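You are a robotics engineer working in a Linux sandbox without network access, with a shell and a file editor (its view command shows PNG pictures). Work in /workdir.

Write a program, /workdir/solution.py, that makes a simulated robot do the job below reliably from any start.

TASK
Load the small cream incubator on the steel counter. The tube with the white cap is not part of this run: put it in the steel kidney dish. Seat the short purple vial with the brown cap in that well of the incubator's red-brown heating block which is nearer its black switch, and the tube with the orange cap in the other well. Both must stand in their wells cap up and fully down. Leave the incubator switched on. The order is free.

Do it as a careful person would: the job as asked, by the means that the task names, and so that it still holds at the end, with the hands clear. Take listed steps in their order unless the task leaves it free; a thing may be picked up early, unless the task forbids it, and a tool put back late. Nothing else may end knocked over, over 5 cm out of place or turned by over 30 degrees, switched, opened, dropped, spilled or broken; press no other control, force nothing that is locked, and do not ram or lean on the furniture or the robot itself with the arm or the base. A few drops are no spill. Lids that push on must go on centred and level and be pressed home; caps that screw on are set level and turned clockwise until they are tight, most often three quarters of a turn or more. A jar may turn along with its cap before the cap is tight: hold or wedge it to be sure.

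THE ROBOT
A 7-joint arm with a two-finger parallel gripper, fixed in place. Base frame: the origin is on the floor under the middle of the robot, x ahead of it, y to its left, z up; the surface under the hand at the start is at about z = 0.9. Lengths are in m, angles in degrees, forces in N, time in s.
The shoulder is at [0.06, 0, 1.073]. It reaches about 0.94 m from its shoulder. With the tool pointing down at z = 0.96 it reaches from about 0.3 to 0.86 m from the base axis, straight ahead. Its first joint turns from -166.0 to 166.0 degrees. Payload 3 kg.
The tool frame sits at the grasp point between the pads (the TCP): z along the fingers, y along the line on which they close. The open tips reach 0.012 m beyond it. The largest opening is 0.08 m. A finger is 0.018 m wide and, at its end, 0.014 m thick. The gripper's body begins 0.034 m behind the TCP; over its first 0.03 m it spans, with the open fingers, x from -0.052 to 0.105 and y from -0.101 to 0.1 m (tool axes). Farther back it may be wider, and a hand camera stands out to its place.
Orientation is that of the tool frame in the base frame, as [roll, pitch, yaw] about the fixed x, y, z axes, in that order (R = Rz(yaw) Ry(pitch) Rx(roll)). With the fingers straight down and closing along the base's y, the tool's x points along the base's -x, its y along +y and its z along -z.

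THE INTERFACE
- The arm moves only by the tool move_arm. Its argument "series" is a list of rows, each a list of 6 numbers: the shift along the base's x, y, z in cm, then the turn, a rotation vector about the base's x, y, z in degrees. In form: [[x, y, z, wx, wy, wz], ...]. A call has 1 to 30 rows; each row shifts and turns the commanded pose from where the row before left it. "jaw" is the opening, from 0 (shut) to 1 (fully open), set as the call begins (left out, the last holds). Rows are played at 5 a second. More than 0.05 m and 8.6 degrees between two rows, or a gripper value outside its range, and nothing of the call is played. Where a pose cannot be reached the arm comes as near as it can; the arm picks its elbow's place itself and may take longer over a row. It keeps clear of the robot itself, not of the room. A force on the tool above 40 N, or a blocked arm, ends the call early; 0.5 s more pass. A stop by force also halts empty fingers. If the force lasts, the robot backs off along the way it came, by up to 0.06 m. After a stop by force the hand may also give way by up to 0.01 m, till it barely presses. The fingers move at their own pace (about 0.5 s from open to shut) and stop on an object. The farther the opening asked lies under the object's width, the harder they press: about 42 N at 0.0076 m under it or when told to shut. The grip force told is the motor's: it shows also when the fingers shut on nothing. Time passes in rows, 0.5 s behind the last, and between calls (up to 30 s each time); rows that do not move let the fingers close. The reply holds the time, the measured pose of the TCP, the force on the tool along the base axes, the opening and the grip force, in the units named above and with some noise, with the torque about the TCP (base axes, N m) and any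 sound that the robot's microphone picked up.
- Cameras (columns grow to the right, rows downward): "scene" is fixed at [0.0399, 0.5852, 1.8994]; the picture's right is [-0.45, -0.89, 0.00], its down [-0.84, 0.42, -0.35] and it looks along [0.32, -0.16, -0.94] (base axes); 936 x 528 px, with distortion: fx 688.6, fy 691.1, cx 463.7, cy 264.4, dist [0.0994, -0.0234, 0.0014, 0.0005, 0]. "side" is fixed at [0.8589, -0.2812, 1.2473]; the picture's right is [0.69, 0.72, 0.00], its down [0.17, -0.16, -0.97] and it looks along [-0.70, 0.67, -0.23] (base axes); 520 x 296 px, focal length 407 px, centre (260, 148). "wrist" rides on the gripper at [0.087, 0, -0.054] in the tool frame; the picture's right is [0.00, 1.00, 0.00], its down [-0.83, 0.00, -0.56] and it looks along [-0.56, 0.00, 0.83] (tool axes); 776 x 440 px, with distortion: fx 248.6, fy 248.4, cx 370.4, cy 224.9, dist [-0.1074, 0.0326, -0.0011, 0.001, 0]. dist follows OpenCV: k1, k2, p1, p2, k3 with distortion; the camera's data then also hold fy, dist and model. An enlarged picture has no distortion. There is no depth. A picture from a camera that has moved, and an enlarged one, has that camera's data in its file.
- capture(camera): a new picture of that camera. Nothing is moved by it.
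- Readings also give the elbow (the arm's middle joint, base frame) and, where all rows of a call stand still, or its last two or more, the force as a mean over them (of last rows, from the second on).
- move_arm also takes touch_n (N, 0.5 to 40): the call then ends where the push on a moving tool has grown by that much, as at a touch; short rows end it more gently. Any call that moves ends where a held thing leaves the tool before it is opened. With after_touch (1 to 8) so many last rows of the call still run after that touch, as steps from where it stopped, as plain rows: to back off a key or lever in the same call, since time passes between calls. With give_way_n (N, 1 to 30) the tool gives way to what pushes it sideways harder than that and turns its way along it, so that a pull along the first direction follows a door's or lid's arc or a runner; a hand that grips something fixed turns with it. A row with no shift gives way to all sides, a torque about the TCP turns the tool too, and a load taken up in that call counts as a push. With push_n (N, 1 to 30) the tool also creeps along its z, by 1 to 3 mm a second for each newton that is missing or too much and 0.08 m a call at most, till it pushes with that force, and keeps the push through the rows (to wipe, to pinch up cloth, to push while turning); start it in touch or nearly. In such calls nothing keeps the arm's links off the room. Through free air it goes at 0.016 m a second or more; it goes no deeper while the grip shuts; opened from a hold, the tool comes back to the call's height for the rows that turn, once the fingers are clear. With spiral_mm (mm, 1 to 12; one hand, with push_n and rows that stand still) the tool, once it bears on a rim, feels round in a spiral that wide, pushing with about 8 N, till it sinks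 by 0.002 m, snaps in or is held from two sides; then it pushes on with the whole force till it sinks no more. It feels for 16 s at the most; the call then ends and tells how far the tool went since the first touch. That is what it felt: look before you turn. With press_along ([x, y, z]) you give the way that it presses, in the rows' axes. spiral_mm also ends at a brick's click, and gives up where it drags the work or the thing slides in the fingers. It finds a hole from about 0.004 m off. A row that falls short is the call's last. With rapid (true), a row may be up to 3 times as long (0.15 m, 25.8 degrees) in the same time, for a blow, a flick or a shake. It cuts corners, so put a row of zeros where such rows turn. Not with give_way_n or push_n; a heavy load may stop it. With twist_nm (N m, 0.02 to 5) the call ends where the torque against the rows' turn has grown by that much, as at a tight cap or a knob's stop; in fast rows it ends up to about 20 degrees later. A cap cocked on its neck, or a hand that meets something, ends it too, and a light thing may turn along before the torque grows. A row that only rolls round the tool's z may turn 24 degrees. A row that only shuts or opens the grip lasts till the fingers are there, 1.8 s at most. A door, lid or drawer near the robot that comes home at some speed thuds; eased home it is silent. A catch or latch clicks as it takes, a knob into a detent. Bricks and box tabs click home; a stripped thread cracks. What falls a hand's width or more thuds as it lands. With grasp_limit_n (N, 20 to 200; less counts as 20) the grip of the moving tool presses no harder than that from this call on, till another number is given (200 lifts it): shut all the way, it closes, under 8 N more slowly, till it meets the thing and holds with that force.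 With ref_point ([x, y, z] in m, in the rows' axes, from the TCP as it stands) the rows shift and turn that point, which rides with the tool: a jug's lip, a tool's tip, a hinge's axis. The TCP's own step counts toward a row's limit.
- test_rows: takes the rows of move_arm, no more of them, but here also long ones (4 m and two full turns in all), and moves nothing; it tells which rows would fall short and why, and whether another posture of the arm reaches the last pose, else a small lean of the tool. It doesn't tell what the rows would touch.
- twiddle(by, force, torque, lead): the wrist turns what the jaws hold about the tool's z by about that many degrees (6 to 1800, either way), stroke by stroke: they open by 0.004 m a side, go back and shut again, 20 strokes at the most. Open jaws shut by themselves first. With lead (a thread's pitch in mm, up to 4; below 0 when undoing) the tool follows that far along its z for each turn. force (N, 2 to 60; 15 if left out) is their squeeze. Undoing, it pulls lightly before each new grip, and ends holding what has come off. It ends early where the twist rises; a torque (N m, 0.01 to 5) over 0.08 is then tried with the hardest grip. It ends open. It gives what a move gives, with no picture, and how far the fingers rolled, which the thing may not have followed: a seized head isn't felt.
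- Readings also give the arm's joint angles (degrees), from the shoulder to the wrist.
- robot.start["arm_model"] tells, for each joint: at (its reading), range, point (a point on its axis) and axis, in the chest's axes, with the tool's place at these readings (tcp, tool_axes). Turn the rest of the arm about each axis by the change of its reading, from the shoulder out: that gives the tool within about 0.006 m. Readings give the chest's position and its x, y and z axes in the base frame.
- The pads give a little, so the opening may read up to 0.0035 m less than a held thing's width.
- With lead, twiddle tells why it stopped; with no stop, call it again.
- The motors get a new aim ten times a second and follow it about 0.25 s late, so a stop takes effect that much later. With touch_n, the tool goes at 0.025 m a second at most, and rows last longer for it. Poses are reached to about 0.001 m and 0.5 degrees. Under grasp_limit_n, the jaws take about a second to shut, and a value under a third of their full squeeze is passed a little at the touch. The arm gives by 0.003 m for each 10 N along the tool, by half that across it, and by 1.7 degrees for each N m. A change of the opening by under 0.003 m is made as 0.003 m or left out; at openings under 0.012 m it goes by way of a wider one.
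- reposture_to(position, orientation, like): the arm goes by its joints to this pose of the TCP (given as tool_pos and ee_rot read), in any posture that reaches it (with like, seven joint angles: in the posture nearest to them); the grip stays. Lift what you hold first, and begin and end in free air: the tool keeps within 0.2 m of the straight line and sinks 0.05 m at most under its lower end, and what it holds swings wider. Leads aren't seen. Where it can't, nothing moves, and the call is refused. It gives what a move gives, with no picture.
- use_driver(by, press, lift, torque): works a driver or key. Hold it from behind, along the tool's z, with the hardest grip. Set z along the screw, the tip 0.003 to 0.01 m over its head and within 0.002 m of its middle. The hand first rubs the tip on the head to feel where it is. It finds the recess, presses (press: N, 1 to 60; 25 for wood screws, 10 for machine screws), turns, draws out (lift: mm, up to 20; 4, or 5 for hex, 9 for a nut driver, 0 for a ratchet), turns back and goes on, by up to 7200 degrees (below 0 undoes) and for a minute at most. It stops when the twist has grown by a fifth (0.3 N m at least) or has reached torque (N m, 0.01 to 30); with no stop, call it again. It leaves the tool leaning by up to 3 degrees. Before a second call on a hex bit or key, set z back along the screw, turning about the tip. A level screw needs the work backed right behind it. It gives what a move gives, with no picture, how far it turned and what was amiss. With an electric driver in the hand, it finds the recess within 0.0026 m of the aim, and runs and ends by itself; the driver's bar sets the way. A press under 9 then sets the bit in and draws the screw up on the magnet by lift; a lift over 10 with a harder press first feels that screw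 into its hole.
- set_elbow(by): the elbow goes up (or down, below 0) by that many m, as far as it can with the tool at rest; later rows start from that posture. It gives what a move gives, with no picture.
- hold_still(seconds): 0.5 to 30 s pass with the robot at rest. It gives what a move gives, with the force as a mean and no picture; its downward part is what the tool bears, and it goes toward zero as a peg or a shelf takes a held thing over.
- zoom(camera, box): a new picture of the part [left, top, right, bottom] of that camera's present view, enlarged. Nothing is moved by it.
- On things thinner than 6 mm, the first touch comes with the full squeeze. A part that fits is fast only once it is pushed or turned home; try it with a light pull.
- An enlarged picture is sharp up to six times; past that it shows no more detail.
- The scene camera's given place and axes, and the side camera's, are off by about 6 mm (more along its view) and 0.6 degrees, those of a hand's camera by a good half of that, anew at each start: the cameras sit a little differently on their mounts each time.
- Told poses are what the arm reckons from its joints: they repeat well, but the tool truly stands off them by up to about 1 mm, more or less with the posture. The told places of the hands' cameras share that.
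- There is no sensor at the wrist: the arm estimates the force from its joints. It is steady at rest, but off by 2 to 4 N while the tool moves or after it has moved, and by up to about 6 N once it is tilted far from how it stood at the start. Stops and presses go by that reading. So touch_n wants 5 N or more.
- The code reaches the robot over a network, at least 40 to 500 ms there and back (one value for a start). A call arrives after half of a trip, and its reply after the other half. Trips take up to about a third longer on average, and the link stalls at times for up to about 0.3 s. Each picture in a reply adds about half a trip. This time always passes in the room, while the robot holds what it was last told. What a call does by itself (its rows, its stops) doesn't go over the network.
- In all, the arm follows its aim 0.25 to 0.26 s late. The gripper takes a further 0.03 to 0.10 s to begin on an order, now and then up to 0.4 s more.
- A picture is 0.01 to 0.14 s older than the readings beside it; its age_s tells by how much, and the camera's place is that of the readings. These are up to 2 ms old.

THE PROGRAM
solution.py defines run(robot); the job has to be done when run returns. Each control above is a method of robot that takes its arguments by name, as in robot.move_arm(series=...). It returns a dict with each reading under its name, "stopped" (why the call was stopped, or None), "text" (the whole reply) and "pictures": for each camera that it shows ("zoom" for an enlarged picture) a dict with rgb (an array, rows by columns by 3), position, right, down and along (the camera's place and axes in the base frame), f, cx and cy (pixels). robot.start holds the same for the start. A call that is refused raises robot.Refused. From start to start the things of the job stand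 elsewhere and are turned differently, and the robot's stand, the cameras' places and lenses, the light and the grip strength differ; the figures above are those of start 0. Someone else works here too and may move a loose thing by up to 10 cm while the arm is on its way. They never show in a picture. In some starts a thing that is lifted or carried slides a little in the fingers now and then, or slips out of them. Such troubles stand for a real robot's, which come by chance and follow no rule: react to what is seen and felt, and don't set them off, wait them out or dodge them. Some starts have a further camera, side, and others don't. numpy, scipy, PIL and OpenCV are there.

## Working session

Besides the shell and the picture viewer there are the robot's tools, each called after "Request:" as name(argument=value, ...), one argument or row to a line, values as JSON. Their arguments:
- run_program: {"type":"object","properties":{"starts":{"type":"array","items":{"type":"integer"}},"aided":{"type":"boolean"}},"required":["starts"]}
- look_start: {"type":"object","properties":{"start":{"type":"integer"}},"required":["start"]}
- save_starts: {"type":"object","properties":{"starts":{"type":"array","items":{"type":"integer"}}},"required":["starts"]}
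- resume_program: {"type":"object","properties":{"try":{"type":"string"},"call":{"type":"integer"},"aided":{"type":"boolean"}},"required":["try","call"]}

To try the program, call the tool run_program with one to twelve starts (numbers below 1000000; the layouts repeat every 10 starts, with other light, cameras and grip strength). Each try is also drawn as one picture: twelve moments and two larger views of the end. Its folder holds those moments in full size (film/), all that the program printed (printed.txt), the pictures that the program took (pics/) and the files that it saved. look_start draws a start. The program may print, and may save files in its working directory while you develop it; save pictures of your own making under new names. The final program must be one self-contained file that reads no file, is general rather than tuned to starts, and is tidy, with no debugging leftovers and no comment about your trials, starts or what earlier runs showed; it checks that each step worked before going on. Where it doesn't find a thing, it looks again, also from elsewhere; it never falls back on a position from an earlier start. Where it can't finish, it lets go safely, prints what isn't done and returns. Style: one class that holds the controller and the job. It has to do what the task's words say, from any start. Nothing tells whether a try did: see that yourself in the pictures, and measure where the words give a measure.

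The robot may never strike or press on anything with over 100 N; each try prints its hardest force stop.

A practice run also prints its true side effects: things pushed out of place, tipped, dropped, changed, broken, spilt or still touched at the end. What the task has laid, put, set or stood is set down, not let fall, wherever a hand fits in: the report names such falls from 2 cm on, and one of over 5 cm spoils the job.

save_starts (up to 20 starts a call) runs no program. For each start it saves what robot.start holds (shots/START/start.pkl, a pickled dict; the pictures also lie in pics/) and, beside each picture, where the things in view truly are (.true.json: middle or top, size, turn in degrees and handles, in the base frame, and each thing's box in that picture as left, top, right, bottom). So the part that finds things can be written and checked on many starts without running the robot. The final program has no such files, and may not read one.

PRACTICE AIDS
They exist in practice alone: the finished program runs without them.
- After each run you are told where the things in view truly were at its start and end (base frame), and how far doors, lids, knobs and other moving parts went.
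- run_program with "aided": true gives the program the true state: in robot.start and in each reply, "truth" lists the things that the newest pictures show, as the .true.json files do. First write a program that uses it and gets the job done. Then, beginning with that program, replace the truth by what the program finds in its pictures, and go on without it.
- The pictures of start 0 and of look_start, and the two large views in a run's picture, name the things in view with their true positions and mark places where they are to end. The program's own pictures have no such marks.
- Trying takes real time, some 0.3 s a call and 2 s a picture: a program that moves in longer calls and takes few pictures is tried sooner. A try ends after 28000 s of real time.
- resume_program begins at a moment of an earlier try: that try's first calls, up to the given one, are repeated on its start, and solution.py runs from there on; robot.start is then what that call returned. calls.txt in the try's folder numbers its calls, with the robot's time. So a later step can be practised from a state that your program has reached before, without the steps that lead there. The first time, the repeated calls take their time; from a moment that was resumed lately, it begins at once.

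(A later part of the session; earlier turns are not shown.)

```bash
cd /workdir && cat src/job.py
```

```text
    # ---------------------------------------------------------------- picking and placing

    def holds(self, lie, grip, gap, maps):
        """Hand poses that join a rod's lie on the bench to its lie in the fingers: (effort, pose), clear ones only."""
        def frame(axis, side):
            side = unit(side - (side @ axis) * axis)
            return np.column_stack([axis, side, np.cross(axis, side)])

        upright = abs(lie.axis[2]) > 0.8
        level = frame(lie.axis, np.array([0.0, 1.0, 0.0]) if upright else np.cross(UP, lie.axis))
        in_tool = frame(grip.axis, np.array([0.0, 1.0, 0.0]))
        points = self.hand_points(gap)
        found = []
        for roll in range(0, 360, 10 if upright else 180):
            axes = rotation(roll * lie.axis) @ level @ in_tool.T
            pose = Pose(lie.foot - axes @ grip.foot, axes)
            effort = self.effort(pose)
            if effort < np.inf:
                tight = [self.clearance(heights, points, pose) < -0.002 for heights in maps]
                if not tight[0]:
                    found.append((effort + 40 * sum(tight), pose))
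        return found

    def grasps(self, rod, lie, maps, openings=(0.036, 0.024)):
        """Ways to take a rod that lies like this, best first: (effort, pose, grip, opening)."""
        slant = unit([-1, 0, -1])
        station = rod.length - (0.006 if rod is VIAL else 0.026)
        endwise = Lie(np.array([0, 0, rod.length - 0.006]), -UP)
        aslant = Lie(0.008 * unit([-1, 0, 1]) - station * slant, slant)
        middle = 0.044 if rod is VIAL else rod.length / 2
        across = [Lie(np.array([-side * middle, 0, 0.0055]), np.array([side, 0.0, 0.0])) for side in (1, -1)]
        if lie.axis[2] > 0.8:
            grips = [(endwise, 0), (aslant, 100)] if rod.well else [(aslant, 0)]
        else:
            grips = [(aslant, 0)] * bool(rod.well) + [(grip, 300) for grip in across]
        found = [(effort + penalty + 5000 * (openings[0] - gap), pose, grip, gap)
                 for grip, penalty in grips for gap in openings for effort, pose in self.holds(lie, grip, gap, maps)]
        return sorted(found, key=lambda entry: entry[0])

    def pick(self, rod):
        """Take a rod, looking at it again from right above until it is where the hand expects it.

        Tells whether the hand could get at it.
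        """
        for tolerance in (0.002, 0.002, 0.003, 0.004, 0.006):
            if self.in_dish(rod):
                grasps = self.grasps(rod, self.lies[rod], self.height_maps((rod, "dish")), openings=(0.021,))
            else:
                grasps = self.grasps(rod, self.lies[rod], self.height_maps((rod,)))
            if grasps and self.gap > grasps[0][3] + 0.005:
                self.set_gap(grasps[0][3])
            chosen = self.travel_to_any(grasps, above=0.055)
            if chosen is None:
                return False
            _, pose, grip, gap = chosen
            if abs(self.gap - gap) > 0.003:
                self.set_gap(gap)
            expected = along(rod, self.lies[rod])
            if not self.spot(rod):
                raise Setback(f"the {rod.name} is no longer where it was")
            shift = along(rod, self.lies[rod]) - expected
            if np.abs(shift).max() < tolerance:
                break
        else:
            raise Setback(f"the {rod.name} does not lie still")
        target = pose.position + shift.mean(0)
        self.move([*target[:2], self.hand.position[2]], pose.axes)
        self.touches += 1
        self.move(target, pose.axes, touch_n=TOUCH_FORCE + 2)
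        if self.hand.position[2] > target[2] + 0.004:
            raise Setback(f"the fingers met something above the {rod.name}")
        self.set_gap(0)
        if not 0.009 < self.gap < 0.020:
            self.set_gap(gap)
            raise Setback(f"the fingers did not close on the {rod.name}")
        self.held, self.grip = rod, grip
        self.rise(0.02)
        return True

    def strokes(self, rod):
        """Ways to push a rod toward open ground with the shut fingers, as (effort, first pose, shift)."""
        lie = self.lies[rod]
        points = along(rod, lie, 5)
        to_go = OPEN_GROUND - points[2] * [1, 1, 0]
        with_rod, without_rod = self.height_map(0.003), self.height_map(0.003, (rod,))
        hand = self.hand_points(0)
        turns = [hand_axes(yaw, *lean) for yaw in (-90, 0, 90, 180) for lean in ((0, 0), (0, -20), (20, 0), (-20, 0))]
        found = []
        for offset in range(0, 360, 30):
            way = rotation((heading(lie.axis) + offset) * UP)[:, 0]
            length = 0.0
            while length < 0.08 and np.all(self.height_at(without_rod, points + (length + 0.02) * way) <= points[:, 2]):
                length += 0.01
            gain = np.linalg.norm(to_go) - np.linalg.norm(to_go - length * way)
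            if length < 0.03 or gain < -0.01:
                continue
            for station, contact in enumerate(points):
                for axes in turns if contact[2] < 0.02 else ():
                    height = 0.005 - (hand @ axes[2]).min()
                    starts = (Pose(contact * [1, 1, 0] - back * way + height * UP, axes) for back in (0.022, 0.028, 0.035))
                    start = next((pose for pose in starts if self.clearance(with_rod, hand, pose) > 0.002), None)
                    if start is None or self.effort(start) == np.inf:
                        continue
                    shift = (length + 0.005) * way
                    if all(self.clearance(without_rod, hand, Pose(start.position + share * shift, axes)) > 0.002
                           for share in (0.25, 0.5, 0.75, 1)):
                        off_centre = abs(np.cross(contact - points[2], way)[2])
                        found.append((self.effort(start) + 800 * off_centre - 2000 * gain, start, shift))
        return found

    def push_out(self, rod):
        """Push a rod some way out of a corner in which it cannot be gripped; tell whether there was a way to."""
        strokes = self.strokes(rod)
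        if strokes:
            self.set_gap(0)
        chosen = self.travel_to_any(strokes, above=0.06)
        if chosen is None:
            return False
        _, pose, shift = chosen
        self.touches += 1
        if not self.move(pose.position, pose.axes, touch_n=TOUCH_FORCE):
            self.move(pose.position + shift, pose.axes, touch_n=TOUCH_FORCE)
            foot, axis = self.lies[rod]
            self.lies[rod] = Lie(foot + self.hand.position - pose.position, axis)
        self.rise(0.06)
        return True

    def hover(self, goals, above, gap, without=()):
        """Bring the held rod to this height above one of some lies, going by how it is seen to sit in the fingers.

        Gives the pose that sets it down there, or None if there is no way to.
        """
        maps = self.height_maps(without)
        for _ in range(5):
            chosen = self.travel_to_any([(*hold, goal) for goal in goals for hold in self.holds(goal, self.grip, gap, maps)], above)
            if chosen is None:
                return None
            expected = along(self.held, self.grip)
            self.see_grip()
            if np.abs(along(self.held, self.grip) - expected).max() < 0.002:
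                break
        _, pose, goal = chosen
        return Pose(goal.foot - pose.axes @ self.grip.foot, pose.axes)

    def lower(self, pose):
        """Lower the held rod onto a pose until it touches; tell how far above the pose that was."""
        self.move([*pose.position[:2], self.hand.position[2]], pose.axes)
        touched = self.feel(pose.position - 0.006 * UP, pose.axes)
        return self.hand.position[2] - pose.position[2] if touched else 0.0

    def release(self, gap):
        rod, self.held = self.held, None
        self.lies[rod] = self.lie_in_bench(self.grip)
        self.set_gap(gap)
        self.rise(0.055)

    def put_in_dish(self):
        rod = self.held
        for _ in range(5):
            dish = self.dish
            lies = [Lie(np.array([*dish[:2], DISH_FLOOR + rod.radius]) - rod.length / 2 * axis, axis)
                    for axis in (rotation(dish[2] * UP)[:, 0] * side for side in (1, -1))]
            pose = self.hover(lies, 0.055, self.gap, ("dish",))
            if pose is None:
                return False
            if not self.spot_dish():
                if not self.find_dish():
                    return False
            elif abs((self.dish - dish)[:2] @ rotation(dish[2] * UP)[:2, 1]) < 0.002:
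                if self.lower(pose) < 0.008:
                    self.release(self.gap + 0.004)
                    return True
                self.rise(0.05)
        return False

    def put_in_well(self):
        rod = self.held
        for forward, sideways in [(0, 0), (0, 0), (3, 0), (-3, 0), (0, 3), (0, -3), (6, 0), (-6, 0)]:
            pose = self.hover([Lie(np.array([*rod.well, WELL_FLOOR]), UP)], 0.042, 0.030)
            if pose is None:
                return False
            side = pose.axes[:, 1]
            nudge = 0.001 * (forward * np.cross(side, UP) + sideways * side)
            if self.lower(Pose(pose.position + nudge, pose.axes)) < 0.014:
                self.release(0.032)
                return True
            self.rise(0.012)
        return False

    def lay_bys(self):
        """Lies on the free part of the counter for the held rod, first those in which it is easiest to take anew."""
        rod, maps, crowded = self.held, self.height_maps(), self.height_map(0.025)
        found = []
        for spot in box_points(OPEN_GROUND - [0.04, 0.15, 0], OPEN_GROUND + [0.04, 0.09, 0], 0.04):
            lying = [Lie(spot + rod.cap_radius * UP - rod.length / 2 * axis, axis)
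                     for axis in (rotation(yaw * UP)[:, 0] for yaw in range(0, 360, 45))]
            for lie in lying + [Lie(spot, UP)] * (rod is VIAL):
                holds = [] if self.height_at(crowded, along(rod, lie)).any() else self.holds(lie, self.grip, 0.030, maps)
                if holds:
                    retake = min([grasp[0] for grasp in self.grasps(rod, lie, maps, openings=(0.036,))], default=1000)
                    found.append((min(hold[0] for hold in holds) + retake + 100 * np.linalg.norm(spot - OPEN_GROUND), lie))
        return [lie for _, lie in sorted(found, key=lambda entry: entry[0])]

    def set_aside(self):
        """Set the held rod down on the counter, so that it can be taken anew."""
        for lie in self.lay_bys()[:8]:
            pose = self.hover([lie], 0.04, 0.030)
            if pose:
                self.lower(pose)
                self.release(0.030)
                return
        raise Setback(f"there is no place to set the {self.held.name} down")

    # ---------------------------------------------------------------- the job

    def in_dish(self, rod):
        if self.dish is None or rod not in self.lies:
            return False
        rim = np.float32(dish_rim(self.dish)[:, :2])
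        return all(point[2] < DISH_RIM and cv2.pointPolygonTest(rim, point[:2].tolist(), False) > 0
                   for point in along(rod, self.lies[rod], 3))

    def is_home(self, rod):
        if rod is self.held or rod not in self.lies:
            return False
        if rod.well is None:
            return self.in_dish(rod)
        foot, axis = self.lies[rod]
        return axis[2] > 0.94 and np.abs(foot[:2] - rod.well).max() < 0.009 and foot[2] < WELL_FLOOR + 0.005

    def is_blocked(self, rod):
        """Tell whether another rod is in or on this one's well."""
        return rod.well is not None and any(np.abs(along(other, lie)[:, :2] - rod.well).max(axis=1).min() < 0.013
                                            for other, lie in self.lies.items() if other is not rod)

    def deliver(self, rod):
        """Get a rod to its place, taking it anew after a setback; tell whether it is seen to be there."""
        for _ in range(14):
            try:
                if self.held is None:
                    if not self.find(rod):
                        return False
                    if rod.well is None and not self.is_home(rod) and (self.dish is None or self.touches) and not self.find_dish():
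                        return False
                    if self.is_home(rod) or self.is_blocked(rod):
                        return self.is_home(rod)
                    if not self.pick(rod):
                        if not self.push_out(rod):
                            return False
                        continue
                self.see_grip()
                if not (self.put_in_well() if rod.well else self.put_in_dish()):
                    self.set_aside()
            except Setback as setback:
                print(f"Setback: {setback}.")
                self.recover()
        self.let_go()
        return False

    def recover(self):
        try:
            self.rise(0.02 if self.held else max(0.0, min(0.06, 0.2 - self.hand.position[2])))
        except Setback as setback:
            print(f"Setback: {setback}.")

    def let_go(self):
        """Put down what is still in the fingers: on a free patch if possible, else right where the hand is."""
        try:
            if self.held:
                self.set_aside()
        except Setback:
            if self.held:
                self.move(self.hand.position * [1, 1, 0], touch_n=TOUCH_FORCE)
                self.release(self.gap + 0.006)

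    def switch_on(self):
        """Press the rocker's I end until the display shows a reading."""
        for force in (12, 16, 22, 28):
            try:
                if self.display_lit():
                    return True
                self.set_gap(0)
                poses = [Pose(SWITCH_ON_END + 0.012 * UP, hand_axes(yaw)) for yaw in (90, 75, 105)]
                chosen = self.travel_to_any(list(enumerate(poses)), above=0.018)
                if chosen:
                    position, axes = chosen[1]
                    self.touches += 1
                    self.move(position + 0.014 * UP, axes)
                    self.feel(position - 0.012 * UP, axes, force)
                    self.rise(0.03)
            except Setback as setback:
                print(f"Setback: {setback}.")
                self.recover()
        return self.display_lit()

    def do_job(self):
        """Go through the steps until a whole round finds nothing more that it can do."""
        if not self.find_bench():
            print("The incubator was not found.")
            return
        self.find_dish()
        for rod in (VIAL, ORANGE):
            if rod not in self.lies:
                self.find(rod)
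        for _ in range(4):
            touches = self.touches
            self.done["the white-capped tube is in the dish"] = self.deliver(WHITE)
            self.done["the incubator is on"] = self.switch_on()
            self.done["the vial is in its well"] = self.deliver(VIAL)
            self.done["the orange-capped tube is in its well"] = self.deliver(ORANGE)
            if self.touches == touches:
                break
        self.look_at(np.array([-0.1, -0.1, 0.0]), 0.36)

    def run(self):
        self.do_job()
        print(self.done)


def run(robot):
    IncubatorLoader(robot).run()
```

```bash
cd /workdir && cat src/eye.py src/find.py
```

```text
    # ---------------------------------------------------------------- pictures

    def view_of(self, picture, camera):
        """A picture as a view in the bench frame, without distortion, colour cast or fingers."""
        colour, focal = colour_of(picture["rgb"]), picture["f"]
        if camera not in self.tints:
            self.tints[camera] = np.median(colour.reshape(-1, 3), axis=0) * np.float32([0, 1, 1])
        colour -= self.tints[camera]
        centre = np.array([picture["cx"], picture["cy"]])
        if "dist" in picture:
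            lens = np.array([[focal, 0, centre[0]], [0, picture["fy"], centre[1]], [0, 0, 1]])
            ideal = np.array([[focal, 0, centre[0]], [0, focal, centre[1]], [0, 0, 1]])
            colour = sample(colour, cv2.initUndistortRectifyMap(
                lens, np.asarray(picture["dist"], float), None, ideal, colour.shape[1::-1], cv2.CV_32FC2)[0])
        axes = self.bench.axes.T @ np.column_stack([picture["right"], picture["down"], picture["along"]])
        view = View(colour, self.to_bench(picture["position"]), axes, focal, centre)
        if camera == "wrist":
            view = remount(view, self.mount_error)
            for finger in finger_points(self.gap + 0.003):
                blank_out(view, self.hand.position + finger @ self.hand.axes.T)
        return view

    def capture(self, camera="wrist"):
        return self.view_of(self.robot.capture(camera=camera)["pictures"][camera], camera)

    def close_up(self, points, margin):
        """An enlarged wrist view of what lies around these points."""
        start = self.robot.start
        picture = start["pictures"]["wrist"]
        tool = Rotation.from_euler("xyz", start["ee_rot"], degrees=True).as_matrix()
        extent = np.array([margin, margin, min(margin, 0.03)])
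        corners = (points[:, None] + box_points(-extent, extent, 1)).reshape(-1, 3)
        as_at_start = start["tool_pos"] + (corners - self.hand.position) @ self.hand.axes @ tool.T
        seen = (as_at_start - picture["position"]) @ np.column_stack([picture["right"], picture["down"], picture["along"]])
        flat = np.clip(seen[:, :2] / np.maximum(seen[:, 2:], 0.01), -1.6, 1.6)
        lens = np.array([[picture["f"], 0, picture["cx"]], [0, picture["f"], picture["cy"]], [0, 0, 1]])
        pixels = cv2.projectPoints(np.c_[flat, np.ones(len(flat))], np.zeros(3), np.zeros(3), lens,
                                   np.asarray(picture.get("dist", np.zeros(5)), float))[0][:, 0]
        size = np.array(picture["rgb"].shape[1::-1])
        span = size * np.clip(np.max(np.ptp(pixels, axis=0) / size), 0.2, 1)
        low = np.clip((pixels.min(0) + pixels.max(0) - span) / 2, 0, size - span)
        reply = self.robot.zoom(camera="wrist", box=[int(edge) for edge in (*low, *(low + span))])
        return self.view_of(reply["pictures"]["zoom"], "wrist")

    def look_at(self, point, distance, yaws=YAWS, leans=(-15, 0, 15, 30), slant=(0, 90)):
        """Aim the wrist camera at a point, past the fingers and at a slant within these bounds; tell whether it could."""
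        sight = unit([-0.35, 0, 1])
        tip_home = unit(np.cross(UP, self.shoulder - point))[:2]
        turns = [hand_axes(yaw, *(lean * tip_home)) for yaw in yaws for lean in leans]
        poses = [Pose(point - axes @ (WRIST_CAMERA + distance * sight), axes) for axes in turns
                 if slant[0] <= np.degrees(np.arccos(-axes[2] @ sight)) <= slant[1]]
        heights, points = self.height_map(0.016), self.hand_points(self.gap, with_load=True)
        options = [(self.effort(pose), pose) for pose in poses if self.clearance(heights, points, pose) > -0.03]
        return self.travel_to_any(options) is not None

    # ---------------------------------------------------------------- finding things

    def find_bench(self):
        """Find the incubator and set the bench frame on it; draw the hand back and look about if it is hidden."""
        unknown, height = self.bench, max(self.hand.position[2], 0.35)
        for yaw in (None, 0, 45, -45, 90, -90):
            if yaw is not None:
                self.bench = unknown
                self.rise(height - self.hand.position[2])
                self.move(placed(np.array([0.33, 0, height]), 0, 0, yaw), hand_axes(yaw))
            for camera in ("scene", "wrist"):
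                self.bench = unknown
                score, place = search_level(self.capture(camera), np.array([0.2, 0, BLOCK_TOP]), 0.85, *incubator_pattern())
                if score > 1.1:
                    self.shift_bench(*place[:2], 0, place[2])
                    if self.measure_bench():
                        return True
        return False

    def shift_bench(self, x, y, z, yaw):
        position, axes = self.bench
        self.bench = Pose(position + axes @ [x, y, z], axes @ rotation(yaw * UP))

    def measure_bench(self):
        """Look at the incubator from several sides, to fix its place and the wrist camera's mounting."""
        middle = BLOCK_TOP * UP
        self.look_at(middle + [-0.02, -0.03, 0], 0.27)
        score, place = search_level(self.close_up(middle[None], 0.1), middle, 0.15, *incubator_pattern())
        if score < 1.1:
            return False
        self.shift_bench(*place[:2], 0, place[2])
        views = []
        for yaw, leans, distance in ((0, (0, 20), 0.22), (100, (0, 20), 0.17), (180, (20, 30), 0.2), (50, (35,), 0.2)):
            if len(views) < 3 and self.look_at(middle, distance, yaws=(yaw, yaw + 15), leans=leans):
                views.append(self.close_up(rectangle(*SURFACES[0]), 0.005))
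        if len(views) < 2:
            return False
        found, met = fit(display_outline, np.zeros(10), [0.01, 0.01, 0.005, 2] + [0.0035] * 3 + [0.3] * 3, views,
                         (0.012, 0.012, 0.008, 0.006, 0.004, 0.003, 0.002, 0.001, 0.001), darker=True, with_mount=True)
        if met < 0.45:
            return False
        view = remount(views[0], found[4:])
        cream = placed(box_points((-0.064, -0.06, BLOCK_TOP), (-0.052, 0.06, BLOCK_TOP), 0.002), *found[[0, 1, 3]])
        self.tints["wrist"] += np.nanmedian(sample(view.colour, project(view, cream)), axis=0) - np.float32(CREAM)
        self.shift_bench(*found[:4])
        self.mount_error = found[4:]
        return True

    def fit_dish(self, view, guess):
        """Take the dish's place from a view, if the dish is there."""
        dish, _ = fit(dish_outline, guess, [0.004, 0.004, 3], [view], (0.006, 0.004, 0.003, 0.002, 0.002), darker=True)
        if dish_score(dish, view) < 0.5:
            return False
        self.dish = dish
        return True

    def find_dish(self):
        """Look for the dish until it has been measured from right above."""
        places = ([] if self.dish is None else [self.dish[:2]]) + sorted(LOOKOUTS, key=lambda place: place[0])
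        for place in places:
            for _ in range(3):
                centre = np.array([*place, DISH_RIM])
                if not self.look_at(centre, 0.3, slant=(0, 22)):
                    break
                view = self.close_up(centre[None], 0.15)
                score, guess = search_level(view, centre, 0.3, dish_outline(np.zeros(3))[:DISH_RIM_EDGES])
                if score < 0.5:
                    break
                if np.linalg.norm(guess[:2] - place) < 0.07 and self.fit_dish(view, guess):
                    return True
                place = guess[:2]
        return False

    def support_map(self):
        """The height of the surface that would bear a rod whose axis lay over each place."""
        heights = np.zeros(MAP_SHAPE, np.float32)
        outlines = [(rectangle(x0 - 0.002, x1 + 0.002, y0 - 0.002, y1 + 0.002, 0), top) for x0, x1, y0, y1, top in SURFACES]
        outlines += [(rectangle(x - 0.002, x + 0.002, y - 0.002, y + 0.002, 0), WELL_FLOOR) for x, y in (VIAL.well, ORANGE.well)]
        if self.dish is not None:
            outlines += [(dish_rim(self.dish, width), top) for width, top in (
                (DISH_OUTER - 0.004, DISH_RIM), (DISH_INNER - 0.007, DISH_RIM / 2), (DISH_BED - 0.003, DISH_FLOOR))]
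        for points, top in outlines:
            cv2.fillPoly(heights, [np.int32(np.round((points[:, :2] - MAP_CORNER) / MAP_CELL))], top)
        return heights

    def resting_lies(self, rod, centre, reach):
        """The ways in which a rod can stand, lie or lean within this reach of a point."""
        heights = self.support_map()
        everywhere = level_grid(centre * [1, 1, 0], reach, 0.004).reshape(-1, 3)
        steps = cv2.morphologyEx(heights, cv2.MORPH_GRADIENT, np.ones((round(rod.length / MAP_CELL),) * 2))
        by_a_step = everywhere[self.height_at(steps, everywhere) > 0]
        floor = everywhere + self.height_at(heights, everywhere)[:, None] * UP
        feet, axes = [floor, floor + rod.length * UP], [np.tile(sign * UP, (len(floor), 1)) for sign in (1, -1)]
        stations = np.linspace(-0.5, 0.5, 9) * rod.length
        for pitch in range(-60, 61, 12):
            places = by_a_step if pitch else everywhere
            for yaw in range(0, 360, 12):
                axis = rotation(yaw * UP) @ rotation([0, -pitch, 0])[:, 0]
                needed = self.height_at(heights, places + stations[:, None, None] * axis) - stations[:, None] * axis[2]
                stable = np.abs(needed[:4].max(0) - needed[5:].max(0)) < 0.08 * rod.length
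                lift = needed.max(0)[stable] + rod.radius * np.linalg.norm(axis[:2]) + 0.0005
                feet.append(places[stable] + lift[:, None] * UP - rod.length / 2 * axis)
                axes.append(np.tile(axis, (stable.sum(), 1)))
        return Lie(np.float32(np.vstack(feet)), np.float32(np.vstack(axes)))

    def locate(self, rod, view, centre, reach):
        """The resting lie of a rod near a point that suits a view best: (score, lie)."""
        lies = self.resting_lies(rod, centre, reach)
        sunk = in_well(lies.foot + rod.length / 4 * lies.axis)
        low_part = lies.foot + rod.length / 6 * lies.axis
        pixels = project(view, low_part + rod.radius * unit(view.origin - low_part))
        kept = sunk | (likeness(sample(softened(view, 0.001, centre).colour, pixels), rod.body) > 0.3)
        lies, sunk = Lie(lies.foot[kept], lies.axis[kept]), sunk[kept]
        upright = lies.axis[:, 2] > 0.99
        usual = upright | (np.abs(lies.axis[:, 2]) < 0.1)
        spreads = np.where(usual[:, None], [0.003, 0.003, 0.0002, 0.3, 0.3, 6], [0.003, 0.003, 0.002, 6, 6, 6])
        spreads[sunk & upright] = 0.002, 0.002, 0.0002, 3, 3, 1
        return match_rod(rod, lies, spreads, np.where(usual, 1, 0.8), view, 0.1)

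    def glance(self, centre, reach):
        """Look for all rods within this reach of a point; give the score and lie of each that has a place to itself."""
        view = self.close_up(centre[None], reach)
        found = [(*self.locate(rod, view, centre, reach), rod) for rod in RODS if rod is not self.held]
        sightings = {}
        for score, lie, rod in sorted(found, key=lambda entry: -entry[0]):
            if score > 0.2 and not any(overlap(rod, lie, other, seen[1]) for other, seen in sightings.items()):
                sightings[rod] = score, lie
                if score > rod.seen + 0.15:
                    self.lies[rod] = lie
        return sightings

    def find(self, rod):
        """Look for a rod where it last was, then all over the counter, and closely at whatever resembles it."""
        leads = [Lead(promise, place, False) for promise in (0.35, 0.1) for place in LOOKOUTS]
        if rod in self.lies:
            leads += [Lead(promise, along(rod, self.lies[rod]).mean(0)[:2], True) for promise in (2, 0.5)]
        for count in range(30):
            if not leads:
                break
            leads.sort(key=lambda lead: -lead.promise)
            _, place, close = leads.pop(0)
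            centre = np.array([*place, 0.015])
            centre += self.height_at(self.support_map(), centre) * UP
            yaws = YAWS if count == 0 else self.posture(self.hand)[3] + np.array([-90, -60, -30, 30, 60, 90])
            if not self.look_at(centre, 0.22 if close else 0.3, yaws, slant=(27, 45)):
                continue
            score, lie = self.glance(centre, 0.1 if close else 0.15).get(rod, (0, None))
            if lie is None:
                continue
            middle = along(rod, lie).mean(0)[:2]
            centred = close and np.linalg.norm(middle - place) < 0.04
            if score > rod.seen + (0 if centred else 0.15):
                self.lies[rod] = lie
                return True
            if not centred:
                leads.append(Lead(score, middle, True))
        return False

    def spot(self, rod):
        """Measure a rod's lie from where the hand is; tell whether it is still about where it was."""
        points = along(rod, self.lies[rod])
        score, lie = self.locate(rod, self.close_up(points, 0.02), points.mean(0), 0.02)
        if score > rod.seen:
            self.lies[rod] = lie
        return score > rod.seen

    def spot_dish(self):
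        """Measure the dish past the held rod; tell whether it is still about where it was."""
        view = self.capture()
        stout = self.held._replace(radius=0.010, cap_radius=0.011)
        blank_out(view, rod_outline(stout, self.lie_in_bench(self.grip), view.origin).reshape(-1, 3))
        return self.fit_dish(view, self.dish)

    def see_grip(self):
        """Measure how the held rod sits in the fingers, in which it may have slid."""
        rod, expected, (position, axes) = self.held, self.lie_in_bench(self.grip), self.hand
        view = self.close_up(along(rod, expected), 0.02)
        out_of_shade = view._replace(colour=view.colour + np.float32([1, 0, 0]))
        shifts = np.arange(-8, 9) * 0.003
        steps = np.array([(x, 0, z, 0, turn, 0) for x in shifts for z in shifts for turn in range(-48, 49, 6)])
        lies = shifted(rod, expected, steps, axes)
        between_pads = np.linalg.norm(np.cross(position + 0.003 * axes[:, 2] - lies.foot, lies.axis), axis=1) < 0.016
        odds = between_pads * np.where(steps.any(axis=1), 0.87, 1)
        spreads = np.tile([0.002, 0.0005, 0.002, 0.5, 2, 0.5], (len(steps), 1))
        score, lie = match_rod(rod, lies, spreads, odds, out_of_shade, 0.3, axes)
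        if score > 0.4:
            self.grip = Lie((lie.foot - position) @ axes, lie.axis @ axes)
        else:
            self.play([STILL])

    def display_lit(self):
        """Tell whether the incubator's display shows dark characters."""
        x0, x1, y0, y1, z = DISPLAY + np.array([1, -1, 1, -1, 0]) * (DISPLAY_FRAME + 0.002)
        if not self.look_at(np.array([x0 + x1, y0 + y1, 2 * z]) / 2, 0.18, slant=(0, 25)):
            return False
        view = softened(self.close_up(rectangle(*DISPLAY), 0.01), 0.0002, z * UP)
        face = np.stack(np.meshgrid(np.arange(x0, x1, 0.0004), np.arange(y0, y1, 0.0004), [z]), -1)[:, :, 0]
        brightness = np.nan_to_num(sample(view.colour, project(view, face))[..., 0], nan=9)
        return np.mean(cv2.morphologyEx(brightness, cv2.MORPH_BLACKHAT, np.ones((9, 9))) > 0.25) > 0.02
```

```bash
cd /workdir && cat dev/sub.py dev/aid.py dev/st1.py dev/t8.py dev/brief.sh dev/data.py; ls runs
```

```text
def sub(f,a,b,n=1):
    s=open(f).read(); assert s.count(a)>=1,(f,a); assert n==0 or s.count(a)==n,(f,a,s.count(a)); open(f,'w').write(s.replace(a,b))
def between(f,a,b,new):
    s=open(f).read(); i=s.index(a); j=s.index(b,i); open(f,'w').write(s[:i]+new+s[j:])
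H,G,A,E,F,J=[f'/workdir/src/{n}.py' for n in 'head geo_fn arm eye find job'.split()]

# ======================= dev harness =======================
import pickle, json, os, time, traceback
NAME={WHITE:'counterweight tube',VIAL:'spore test vial',ORANGE:'cell fluid tube'}
class Spy:
    def __init__(s,robot):
        s.state=lambda:{}; s.r=robot; s.start=robot.start; s.Refused=robot.Refused; s.truth={}; s.fresh=set(); s.n=0; s.last=robot.start; s.tag=''; s.f=open('log.txt','w'); s.note(robot.start); s.calls=0
        s.dump(robot.start,'start')
    def log(s,*a): print(f"[{s.calls}] {s.last['clock']:.1f}",*a,file=s.f,flush=True)
    def note(s,r):
        s.fresh=set()
        for t in r.get('truth') or []: s.truth[t['name']]=t; s.fresh.add(t['name'])
    def dump(s,r,kind):
        pics={k:{**v,'rgb':cv2.imencode('.png',v['rgb'])[1]} for k,v in r['pictures'].items()}
        d=dict(pictures=pics,truth=dict(s.truth),fresh=s.fresh,tag=s.tag,kind=kind,state=s.state(),**{k:s.last[k] for k in ('tool_pos','ee_rot','finger_gap','clock')})
        if kind=='start': d.update({k:r[k] for k in ('arm_model','chest position')})
        pickle.dump(d,open(f'p{s.n:03d}.pkl','wb')); s.n+=1
    def __getattr__(s,name):
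        def call(**k):
            r=getattr(s.r,name)(**k); s.note(r); s.calls+=1
            if 'tool_pos' in r: s.last=r
            if name in('capture','zoom'): s.dump(r,name); s.log(f'   pic p{s.n-1:03d}',name,s.tag)
            elif name=='test_rows':
                if r.get('would fall short'): s.log('   short',str(r['would fall short'])[:200])
            else:
                L=s.loader; L.reading=r; p=L.posture(L.hand)
                s.log(name,len(k.get('series',[])),{a:round(b,3) for a,b in k.items() if a!='series' and a!='grasp_limit_n'},np.round(p[:3]*1000,1),np.round(p[3:]).astype(int),'gap',r['finger_gap'],'q',[round(q) for q in r['joint angles']],(r['stopped'] or '')[:60],r.get('heard',''))
            return r
        return call
def true_bench(T):
    wl=np.array(T['incubator left well']['top']); wr=np.array(T['incubator right well']['top'])
    B=rotation((T['incubator left well']['yaw']+90)*UP); O=(wl+wr)/2-0.021*B[:,0]; O[2]=0.9
    return Pose(O,B)
def true_lie(L,rod,T):
    t=T[NAME[rod]]; c=L.to_bench(t['centre']); ti=np.radians(t['tilt']); az=np.radians(t['yaw']-90)
    a=L.bench.axes.T@np.array([np.cos(az)*np.sin(ti),np.sin(az)*np.sin(ti),np.cos(ti)])
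    return Lie(c-a*rod.length/2,a)
def true_dish(L,T):
    D=T['kidney dish']; yaw=D['yaw']-heading(L.bench.axes[:,0])
    return np.array([*(L.to_bench(D['centre'])+rotation(yaw*UP)@[0,-.0158,0])[:2],yaw])
def fmt(l):
    if l is None: return 'None'
    return f"foot {np.round(l.foot*1000).astype(int).tolist()} az {heading(l.axis):.0f} tilt {np.degrees(np.arccos(np.clip(l.axis[2],-1,1))):.0f}"
_match,_search,_dscore,_fit=match_rod,search_level,dish_score,fit
class Logged(IncubatorLoader):
    pass
def wrap(name):
    def f(s,*a,**k):
        old=s.robot.tag; s.robot.tag=(name+' '+(NAME[a[0]] if a and isinstance(a[0],Rod) else NAME[s.held] if name=='see_grip' else '')).strip(); s.robot.log('>',s.robot.tag)
        try: r=getattr(IncubatorLoader,name)(s,*a,**k); s.robot.log('<',name,r); return r
        finally: s.robot.tag=old
    setattr(Logged,name,f)
for _n in 'find_bench measure_bench find_dish find spot spot_dish see_grip display_lit pick push_out set_aside put_in_well put_in_dish deliver'.split(): wrap(_n)
def instrument(spy,L):
    global match_rod,search_level,dish_score,fit
    def match_rod(rod,*a,**k):
        t=time.time(); s,l=_match(rod,*a,**k); e=''
        if l is not None and NAME[rod] in spy.fresh: e=f"err {np.round((l.foot+rod.length/2*l.axis-L.to_bench(spy.truth[NAME[rod]]['centre']))*1000,1)} t{spy.truth[NAME[rod]]['tilt']}"
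        spy.log(f'     match {rod.cap} {s:.2f}',fmt(l),e,f'{time.time()-t:.1f}s'); return s,l
    def search_level(*a,**k):
        s,p=_search(*a,**k); spy.log(f'     search {s:.2f}',np.round(p,3)); return s,p
    def dish_score(d,v):
        s=_dscore(d,v); spy.log(f'     dish {s:.2f}',np.round(d,4),np.round(true_dish(L,spy.truth),4) if 'kidney dish' in spy.truth else ''); return s
    def fit(*a,**k):
        p,m=_fit(*a,**k)
        if k.get('with_mount'): spy.log(f'     calib {m:.2f}',np.round(p,4))
        return p,m
def run(robot):
    spy=Spy(robot); L=Logged(spy); spy.loader=L; instrument(spy,L)
    spy.state=lambda:dict(held=L.held and L.held.name,grip=L.grip and tuple(L.grip),lies={r.name:tuple(l) for r,l in L.lies.items()},dish=L.dish,bench=tuple(L.bench),mount=L.mount_error,tints={k:v.copy() for k,v in L.tints.items()})
    if 'stage' in globals(): stage(L)
    else: L.run()

def stage(L):
    spy=L.robot; L.find_bench(); L.find_dish(); L.find(VIAL); L.find(ORANGE); L.set_gap(0)
    def truth(t):
        L.capture('scene'); L.capture(); print(t,fmt(true_lie(L,ORANGE,spy.truth)),'hand',np.round(L.hand.position*1000,1),L.reading['contact_force'])
    for x,y,yaw in []:
        p=Pose(np.array([x,y,0.10]),hand_axes(yaw))
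        if L.travel(p):
            t=L.feel(np.array([x,y,0.035]),p.axes,5); print('probe',x,y,t,round(L.hand.position[2]-0.012,4),L.reading['contact_force']); L.rise(0.04)
    for yaw,shift,force in [(90,[.05,0,0],5),(90,[.04,0,0],3),(90,[0,.03,0],5),(90,[-.05,0,0],8)]:
        L.find(ORANGE); c=along(ORANGE,L.lies[ORANGE])[3]; p=Pose(c+0.019*UP,hand_axes(heading(L.lies[ORANGE].axis)%180+yaw if heading(L.lies[ORANGE].axis)%180<90 else heading(L.lies[ORANGE].axis)%180-yaw))
        L.travel(Pose(p.position+0.03*UP,p.axes)); truth('before')
        t=L.feel(p.position-0.004*UP,p.axes,5); print(t,L.reading['contact_force'])
        L.move(L.hand.position+shift,step=0.006,push_n=force); truth('dragged'); L.rise(0.04); truth('after')
from data import *
import time,warnings; warnings.simplefilter('ignore')
run='/workdir/runs/'+sys.argv[1]
def job(seed):
    d=load(run+'/p010.pkl'); L=restored(run,d); rng=np.random.default_rng(seed); out=[]
    base={S.VIAL:S.Lie(np.array([*S.VIAL.well,S.WELL_FLOOR]),S.UP)} if seed%2 else {}
    L.lies={}; solid=L.height_map(0.008)
    while len(out)<int(sys.argv[2]):
        rod=S.ORANGE if seed%2 else S.RODS[rng.integers(2)]
        c=np.array([rng.uniform(-.3,.16),rng.uniform(-.45,.14),rod.cap_radius]); a=S.rotation(rng.uniform(0,360)*S.UP)[:,0]
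        h=L.height_at(solid,c)
        if h>.05 and h<.063 and c[1]<-.1 or abs(h-.048)<.001: c[2]+=h
        lie=S.Lie(c-rod.length/2*a,a)
        if (L.height_at(solid,S.along(rod,lie))>c[2]).any(): continue
        if base and S.overlap(rod,lie,S.VIAL,base[S.VIAL]): continue
        L.lies={**base,rod:lie}; t=time.time()
        g=L.grasps(rod,lie,L.height_maps((rod,)))
        k=('slant' if g[0][0]<300 else 'across') if g else 'push' if L.strokes(rod) else 'none'
        out.append((rod.cap,k,S.along(rod,lie,2),time.time()-t))
    return out
if __name__=='__main__':
    import multiprocessing as mp; cv2.setNumThreads(1)
    with mp.get_context('fork').Pool(2) as P: rows=sum(P.map(job,range(4)),[])
    d=load(run+'/p010.pkl'); L=restored(run,d); L.lies={}; print(L.shoulder)
    hm=L.height_map(0); k=4; x0,x1,y0,y1=120,420,240,600
    im=cv2.cvtColor(cv2.resize(np.uint8(255-np.clip(hm[y0:y1,x0:x1]*900,0,160)),None,fx=k,fy=k,interpolation=0),cv2.COLOR_GRAY2BGR)
    col=dict(slant=(0,180,0),across=(200,150,0),push=(0,140,255),none=(0,0,255))
    for cap,kind,p,_ in rows:
        q=np.int32(((p[:,:2]-S.MAP_CORNER)/S.MAP_CELL-[x0,y0])*k); cv2.line(im,tuple(q[0]),tuple(q[1]),col[kind],2 if kind in('none','push') else 1,cv2.LINE_AA); cv2.circle(im,tuple(q[1]),4,col[kind],-1)
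    cv2.imwrite('/workdir/v/a.png',cv2.resize(np.ascontiguousarray(im.transpose(1,0,2)[::-1,::-1]),None,fx=.8,fy=.8,interpolation=cv2.INTER_AREA))
    from collections import Counter; print(Counter(r[:2] for r in rows),max(r[3] for r in rows))
#!/bin/bash
# one line per run: steps, set_elbow count, shorts, oddities
for r in "$@"; do echo "== $r  elbow $(grep -c set_elbow $r/log.txt) short $(grep -c '   short' $r/log.txt) looks $(grep -c 'pic p.*find [cs]' $r/log.txt)"; 
grep -E "^\[[0-9]+\] [0-9.]+ <" $r/log.txt | grep -v -E "see_grip|spot True|spot_dish True|bench True|find True|dish True|deliver True" | awk '{printf "%s%s:%s ", $1,$4,substr($5,1,1)} END {print ""}' | cut -c1-700; grep -E "block|limit|thud" $r/log.txt | cut -c1-200; done
import sys,glob,pickle,types,os,importlib.util
import numpy as np,cv2
sys.path.insert(0,'/workdir/dev')
from mont import mont
np.set_printoptions(suppress=True,linewidth=170,precision=2)
def module(parts=('head','geo_fn','arm','eye','find','job')):
    src=''.join(open(f'/workdir/src/{p}.py').read() for p in parts)+open('/workdir/dev/aid.py').read()
    open(f'/tmp/sol_dev{os.getpid()}.py','w').write(src)
    spec=importlib.util.spec_from_file_location('sol_dev',f'/tmp/sol_dev{os.getpid()}.py'); m=importlib.util.module_from_spec(spec); spec.loader.exec_module(m); return m
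S=module()
def runs(pat='00[89]_*'): return sorted(glob.glob(f'/workdir/runs/{pat}'))
def load(f,pics=True):
    d=pickle.load(open(f,'rb')); d['file']=f
    if pics:
        for p in d['pictures'].values(): p['rgb']=cv2.imdecode(p['rgb'],1)
    return d
_idx={}
def records(run,tag=''):
    if run not in _idx: _idx[run]=[(f,load(f,False)['tag']) for f in sorted(glob.glob(run+'/p[0-9]*.pkl'))]
    return [load(f) for f,t in _idx[run] if (t==tag or (tag.endswith('*') and t.startswith(tag[:-1])))]
def loader(run,bench=True):
    st=load(run+'/p000.pkl'); robot=types.SimpleNamespace(start=st,Refused=Exception)
    L=S.IncubatorLoader(robot)
    if bench:
        T={}
        for f in sorted(glob.glob(run+'/p[0-9]*.pkl'))[:6]: T.update(load(f,False)['truth'])
        L.bench=S.true_bench(T)
    return L
def view(L,d,cam=None):
    L.reading=d; k=cam or list(d['pictures'])[0]
    return L.view_of(d['pictures'][k],'wrist' if k=='zoom' else k)
def draw(v,segs=None,pts=None,col=(0,255,0),im=None):
    im=bgr(v.colour) if im is None else im
    if segs is not None:
        for a,b in np.clip(np.nan_to_num(segs),-5000,5000): cv2.line(im,tuple(np.int32(a*16)),tuple(np.int32(b*16)),col,1,cv2.LINE_AA,4)
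    if pts is not None:
        for a in np.clip(np.nan_to_num(pts),-5000,5000): cv2.circle(im,tuple(np.int32(a*16)),20,col,-1,cv2.LINE_AA,4)
    return im

def bgr(c):
    c=np.nan_to_num(c); g=c[...,0]-(c[...,1]-c[...,2])/3
    return np.ascontiguousarray(np.uint8(np.clip(np.exp(np.stack([g-c[...,2],g,g+c[...,1]],-1))-6,0,255)))
_cal={}
def calibrated(r,sub=(0,1,2,3)):
    L=loader(r); L.view_of(L.robot.start['pictures']['wrist'],'wrist'); vs=[view(L,d) for d in records(r,'incz')]
    p,q=S.fit(S.display_outline,[0]*10,[.01,.01,.004,2]+[.0035]*3+[.35]*3,[vs[i] for i in sub],[.012,.008,.006,.004,.003,.002,.001,.001],darker=True,with_mount=True)
    L.mount_error=p[4:]; L.p=p; L.q=q; return L
import json
def shot(n):
    st=pickle.load(open(f'/workdir/shots/{n}/start.pkl','rb')); T={}
    for f in glob.glob(f'/workdir/shots/{n}/pics/*.true.json'): T.update({t['name']:t for t in json.load(open(f))['things']})
    return S.IncubatorLoader(types.SimpleNamespace(start=st,Refused=Exception)),T

def restored(run,d):
    L=loader(run,False); st=d['state']; L.bench=S.Pose(*st['bench']); L.mount_error=st['mount']; L.tints=dict(st['tints']); L.dish=st['dish']
    R={r.name:r for r in S.RODS}; L.lies={R[k]:S.Lie(*v) for k,v in st['lies'].items()}; L.held=R.get(st['held']); L.grip=st['grip'] and S.Lie(*st['grip']); L.reading=d
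    return L
def parts(rod,lie,view,margin=0.001,unseen=.1):
    view=S.softened(view,0.0004,lie.foot)
    outline = S.rod_outline(rod, lie, view.origin); middles = outline.mean(-2)
    outward = margin * S.unit(np.cross(middles - view.origin, outline[..., 1, :] - outline[..., 0, :]))
    inside, outside = (S.sample(view.colour, S.project(view, middles + sign * outward)) for sign in (-1, 1))
    sunk,behind=S.covered(rod,lie,outline,view.origin)
    for i in range(40): print(i,inside[i],outside[i],'B' if behind[i] else '', 'body %.2f cap %.2f white %.2f'%(S.likeness(inside[i],rod.body),S.likeness(inside[i],rod.cap),S.likeness(inside[i],'white')))
    return outline
002_start2
003_start2
004_start4
005_start4
006_start0
006_start1
006_start10
006_start11
006_start2
006_start3
006_start4
006_start5
006_start6
006_start7
006_start8
006_start9
007_start9
008_start9
009_start20
009_start21
009_start22
009_start23
009_start24
009_start25
009_start26
009_start27
009_start28
010_start20
010_start22
010_start23
010_start24
011_start23
012_start22
012_start23
012_start24
013_start24
014_start23
```

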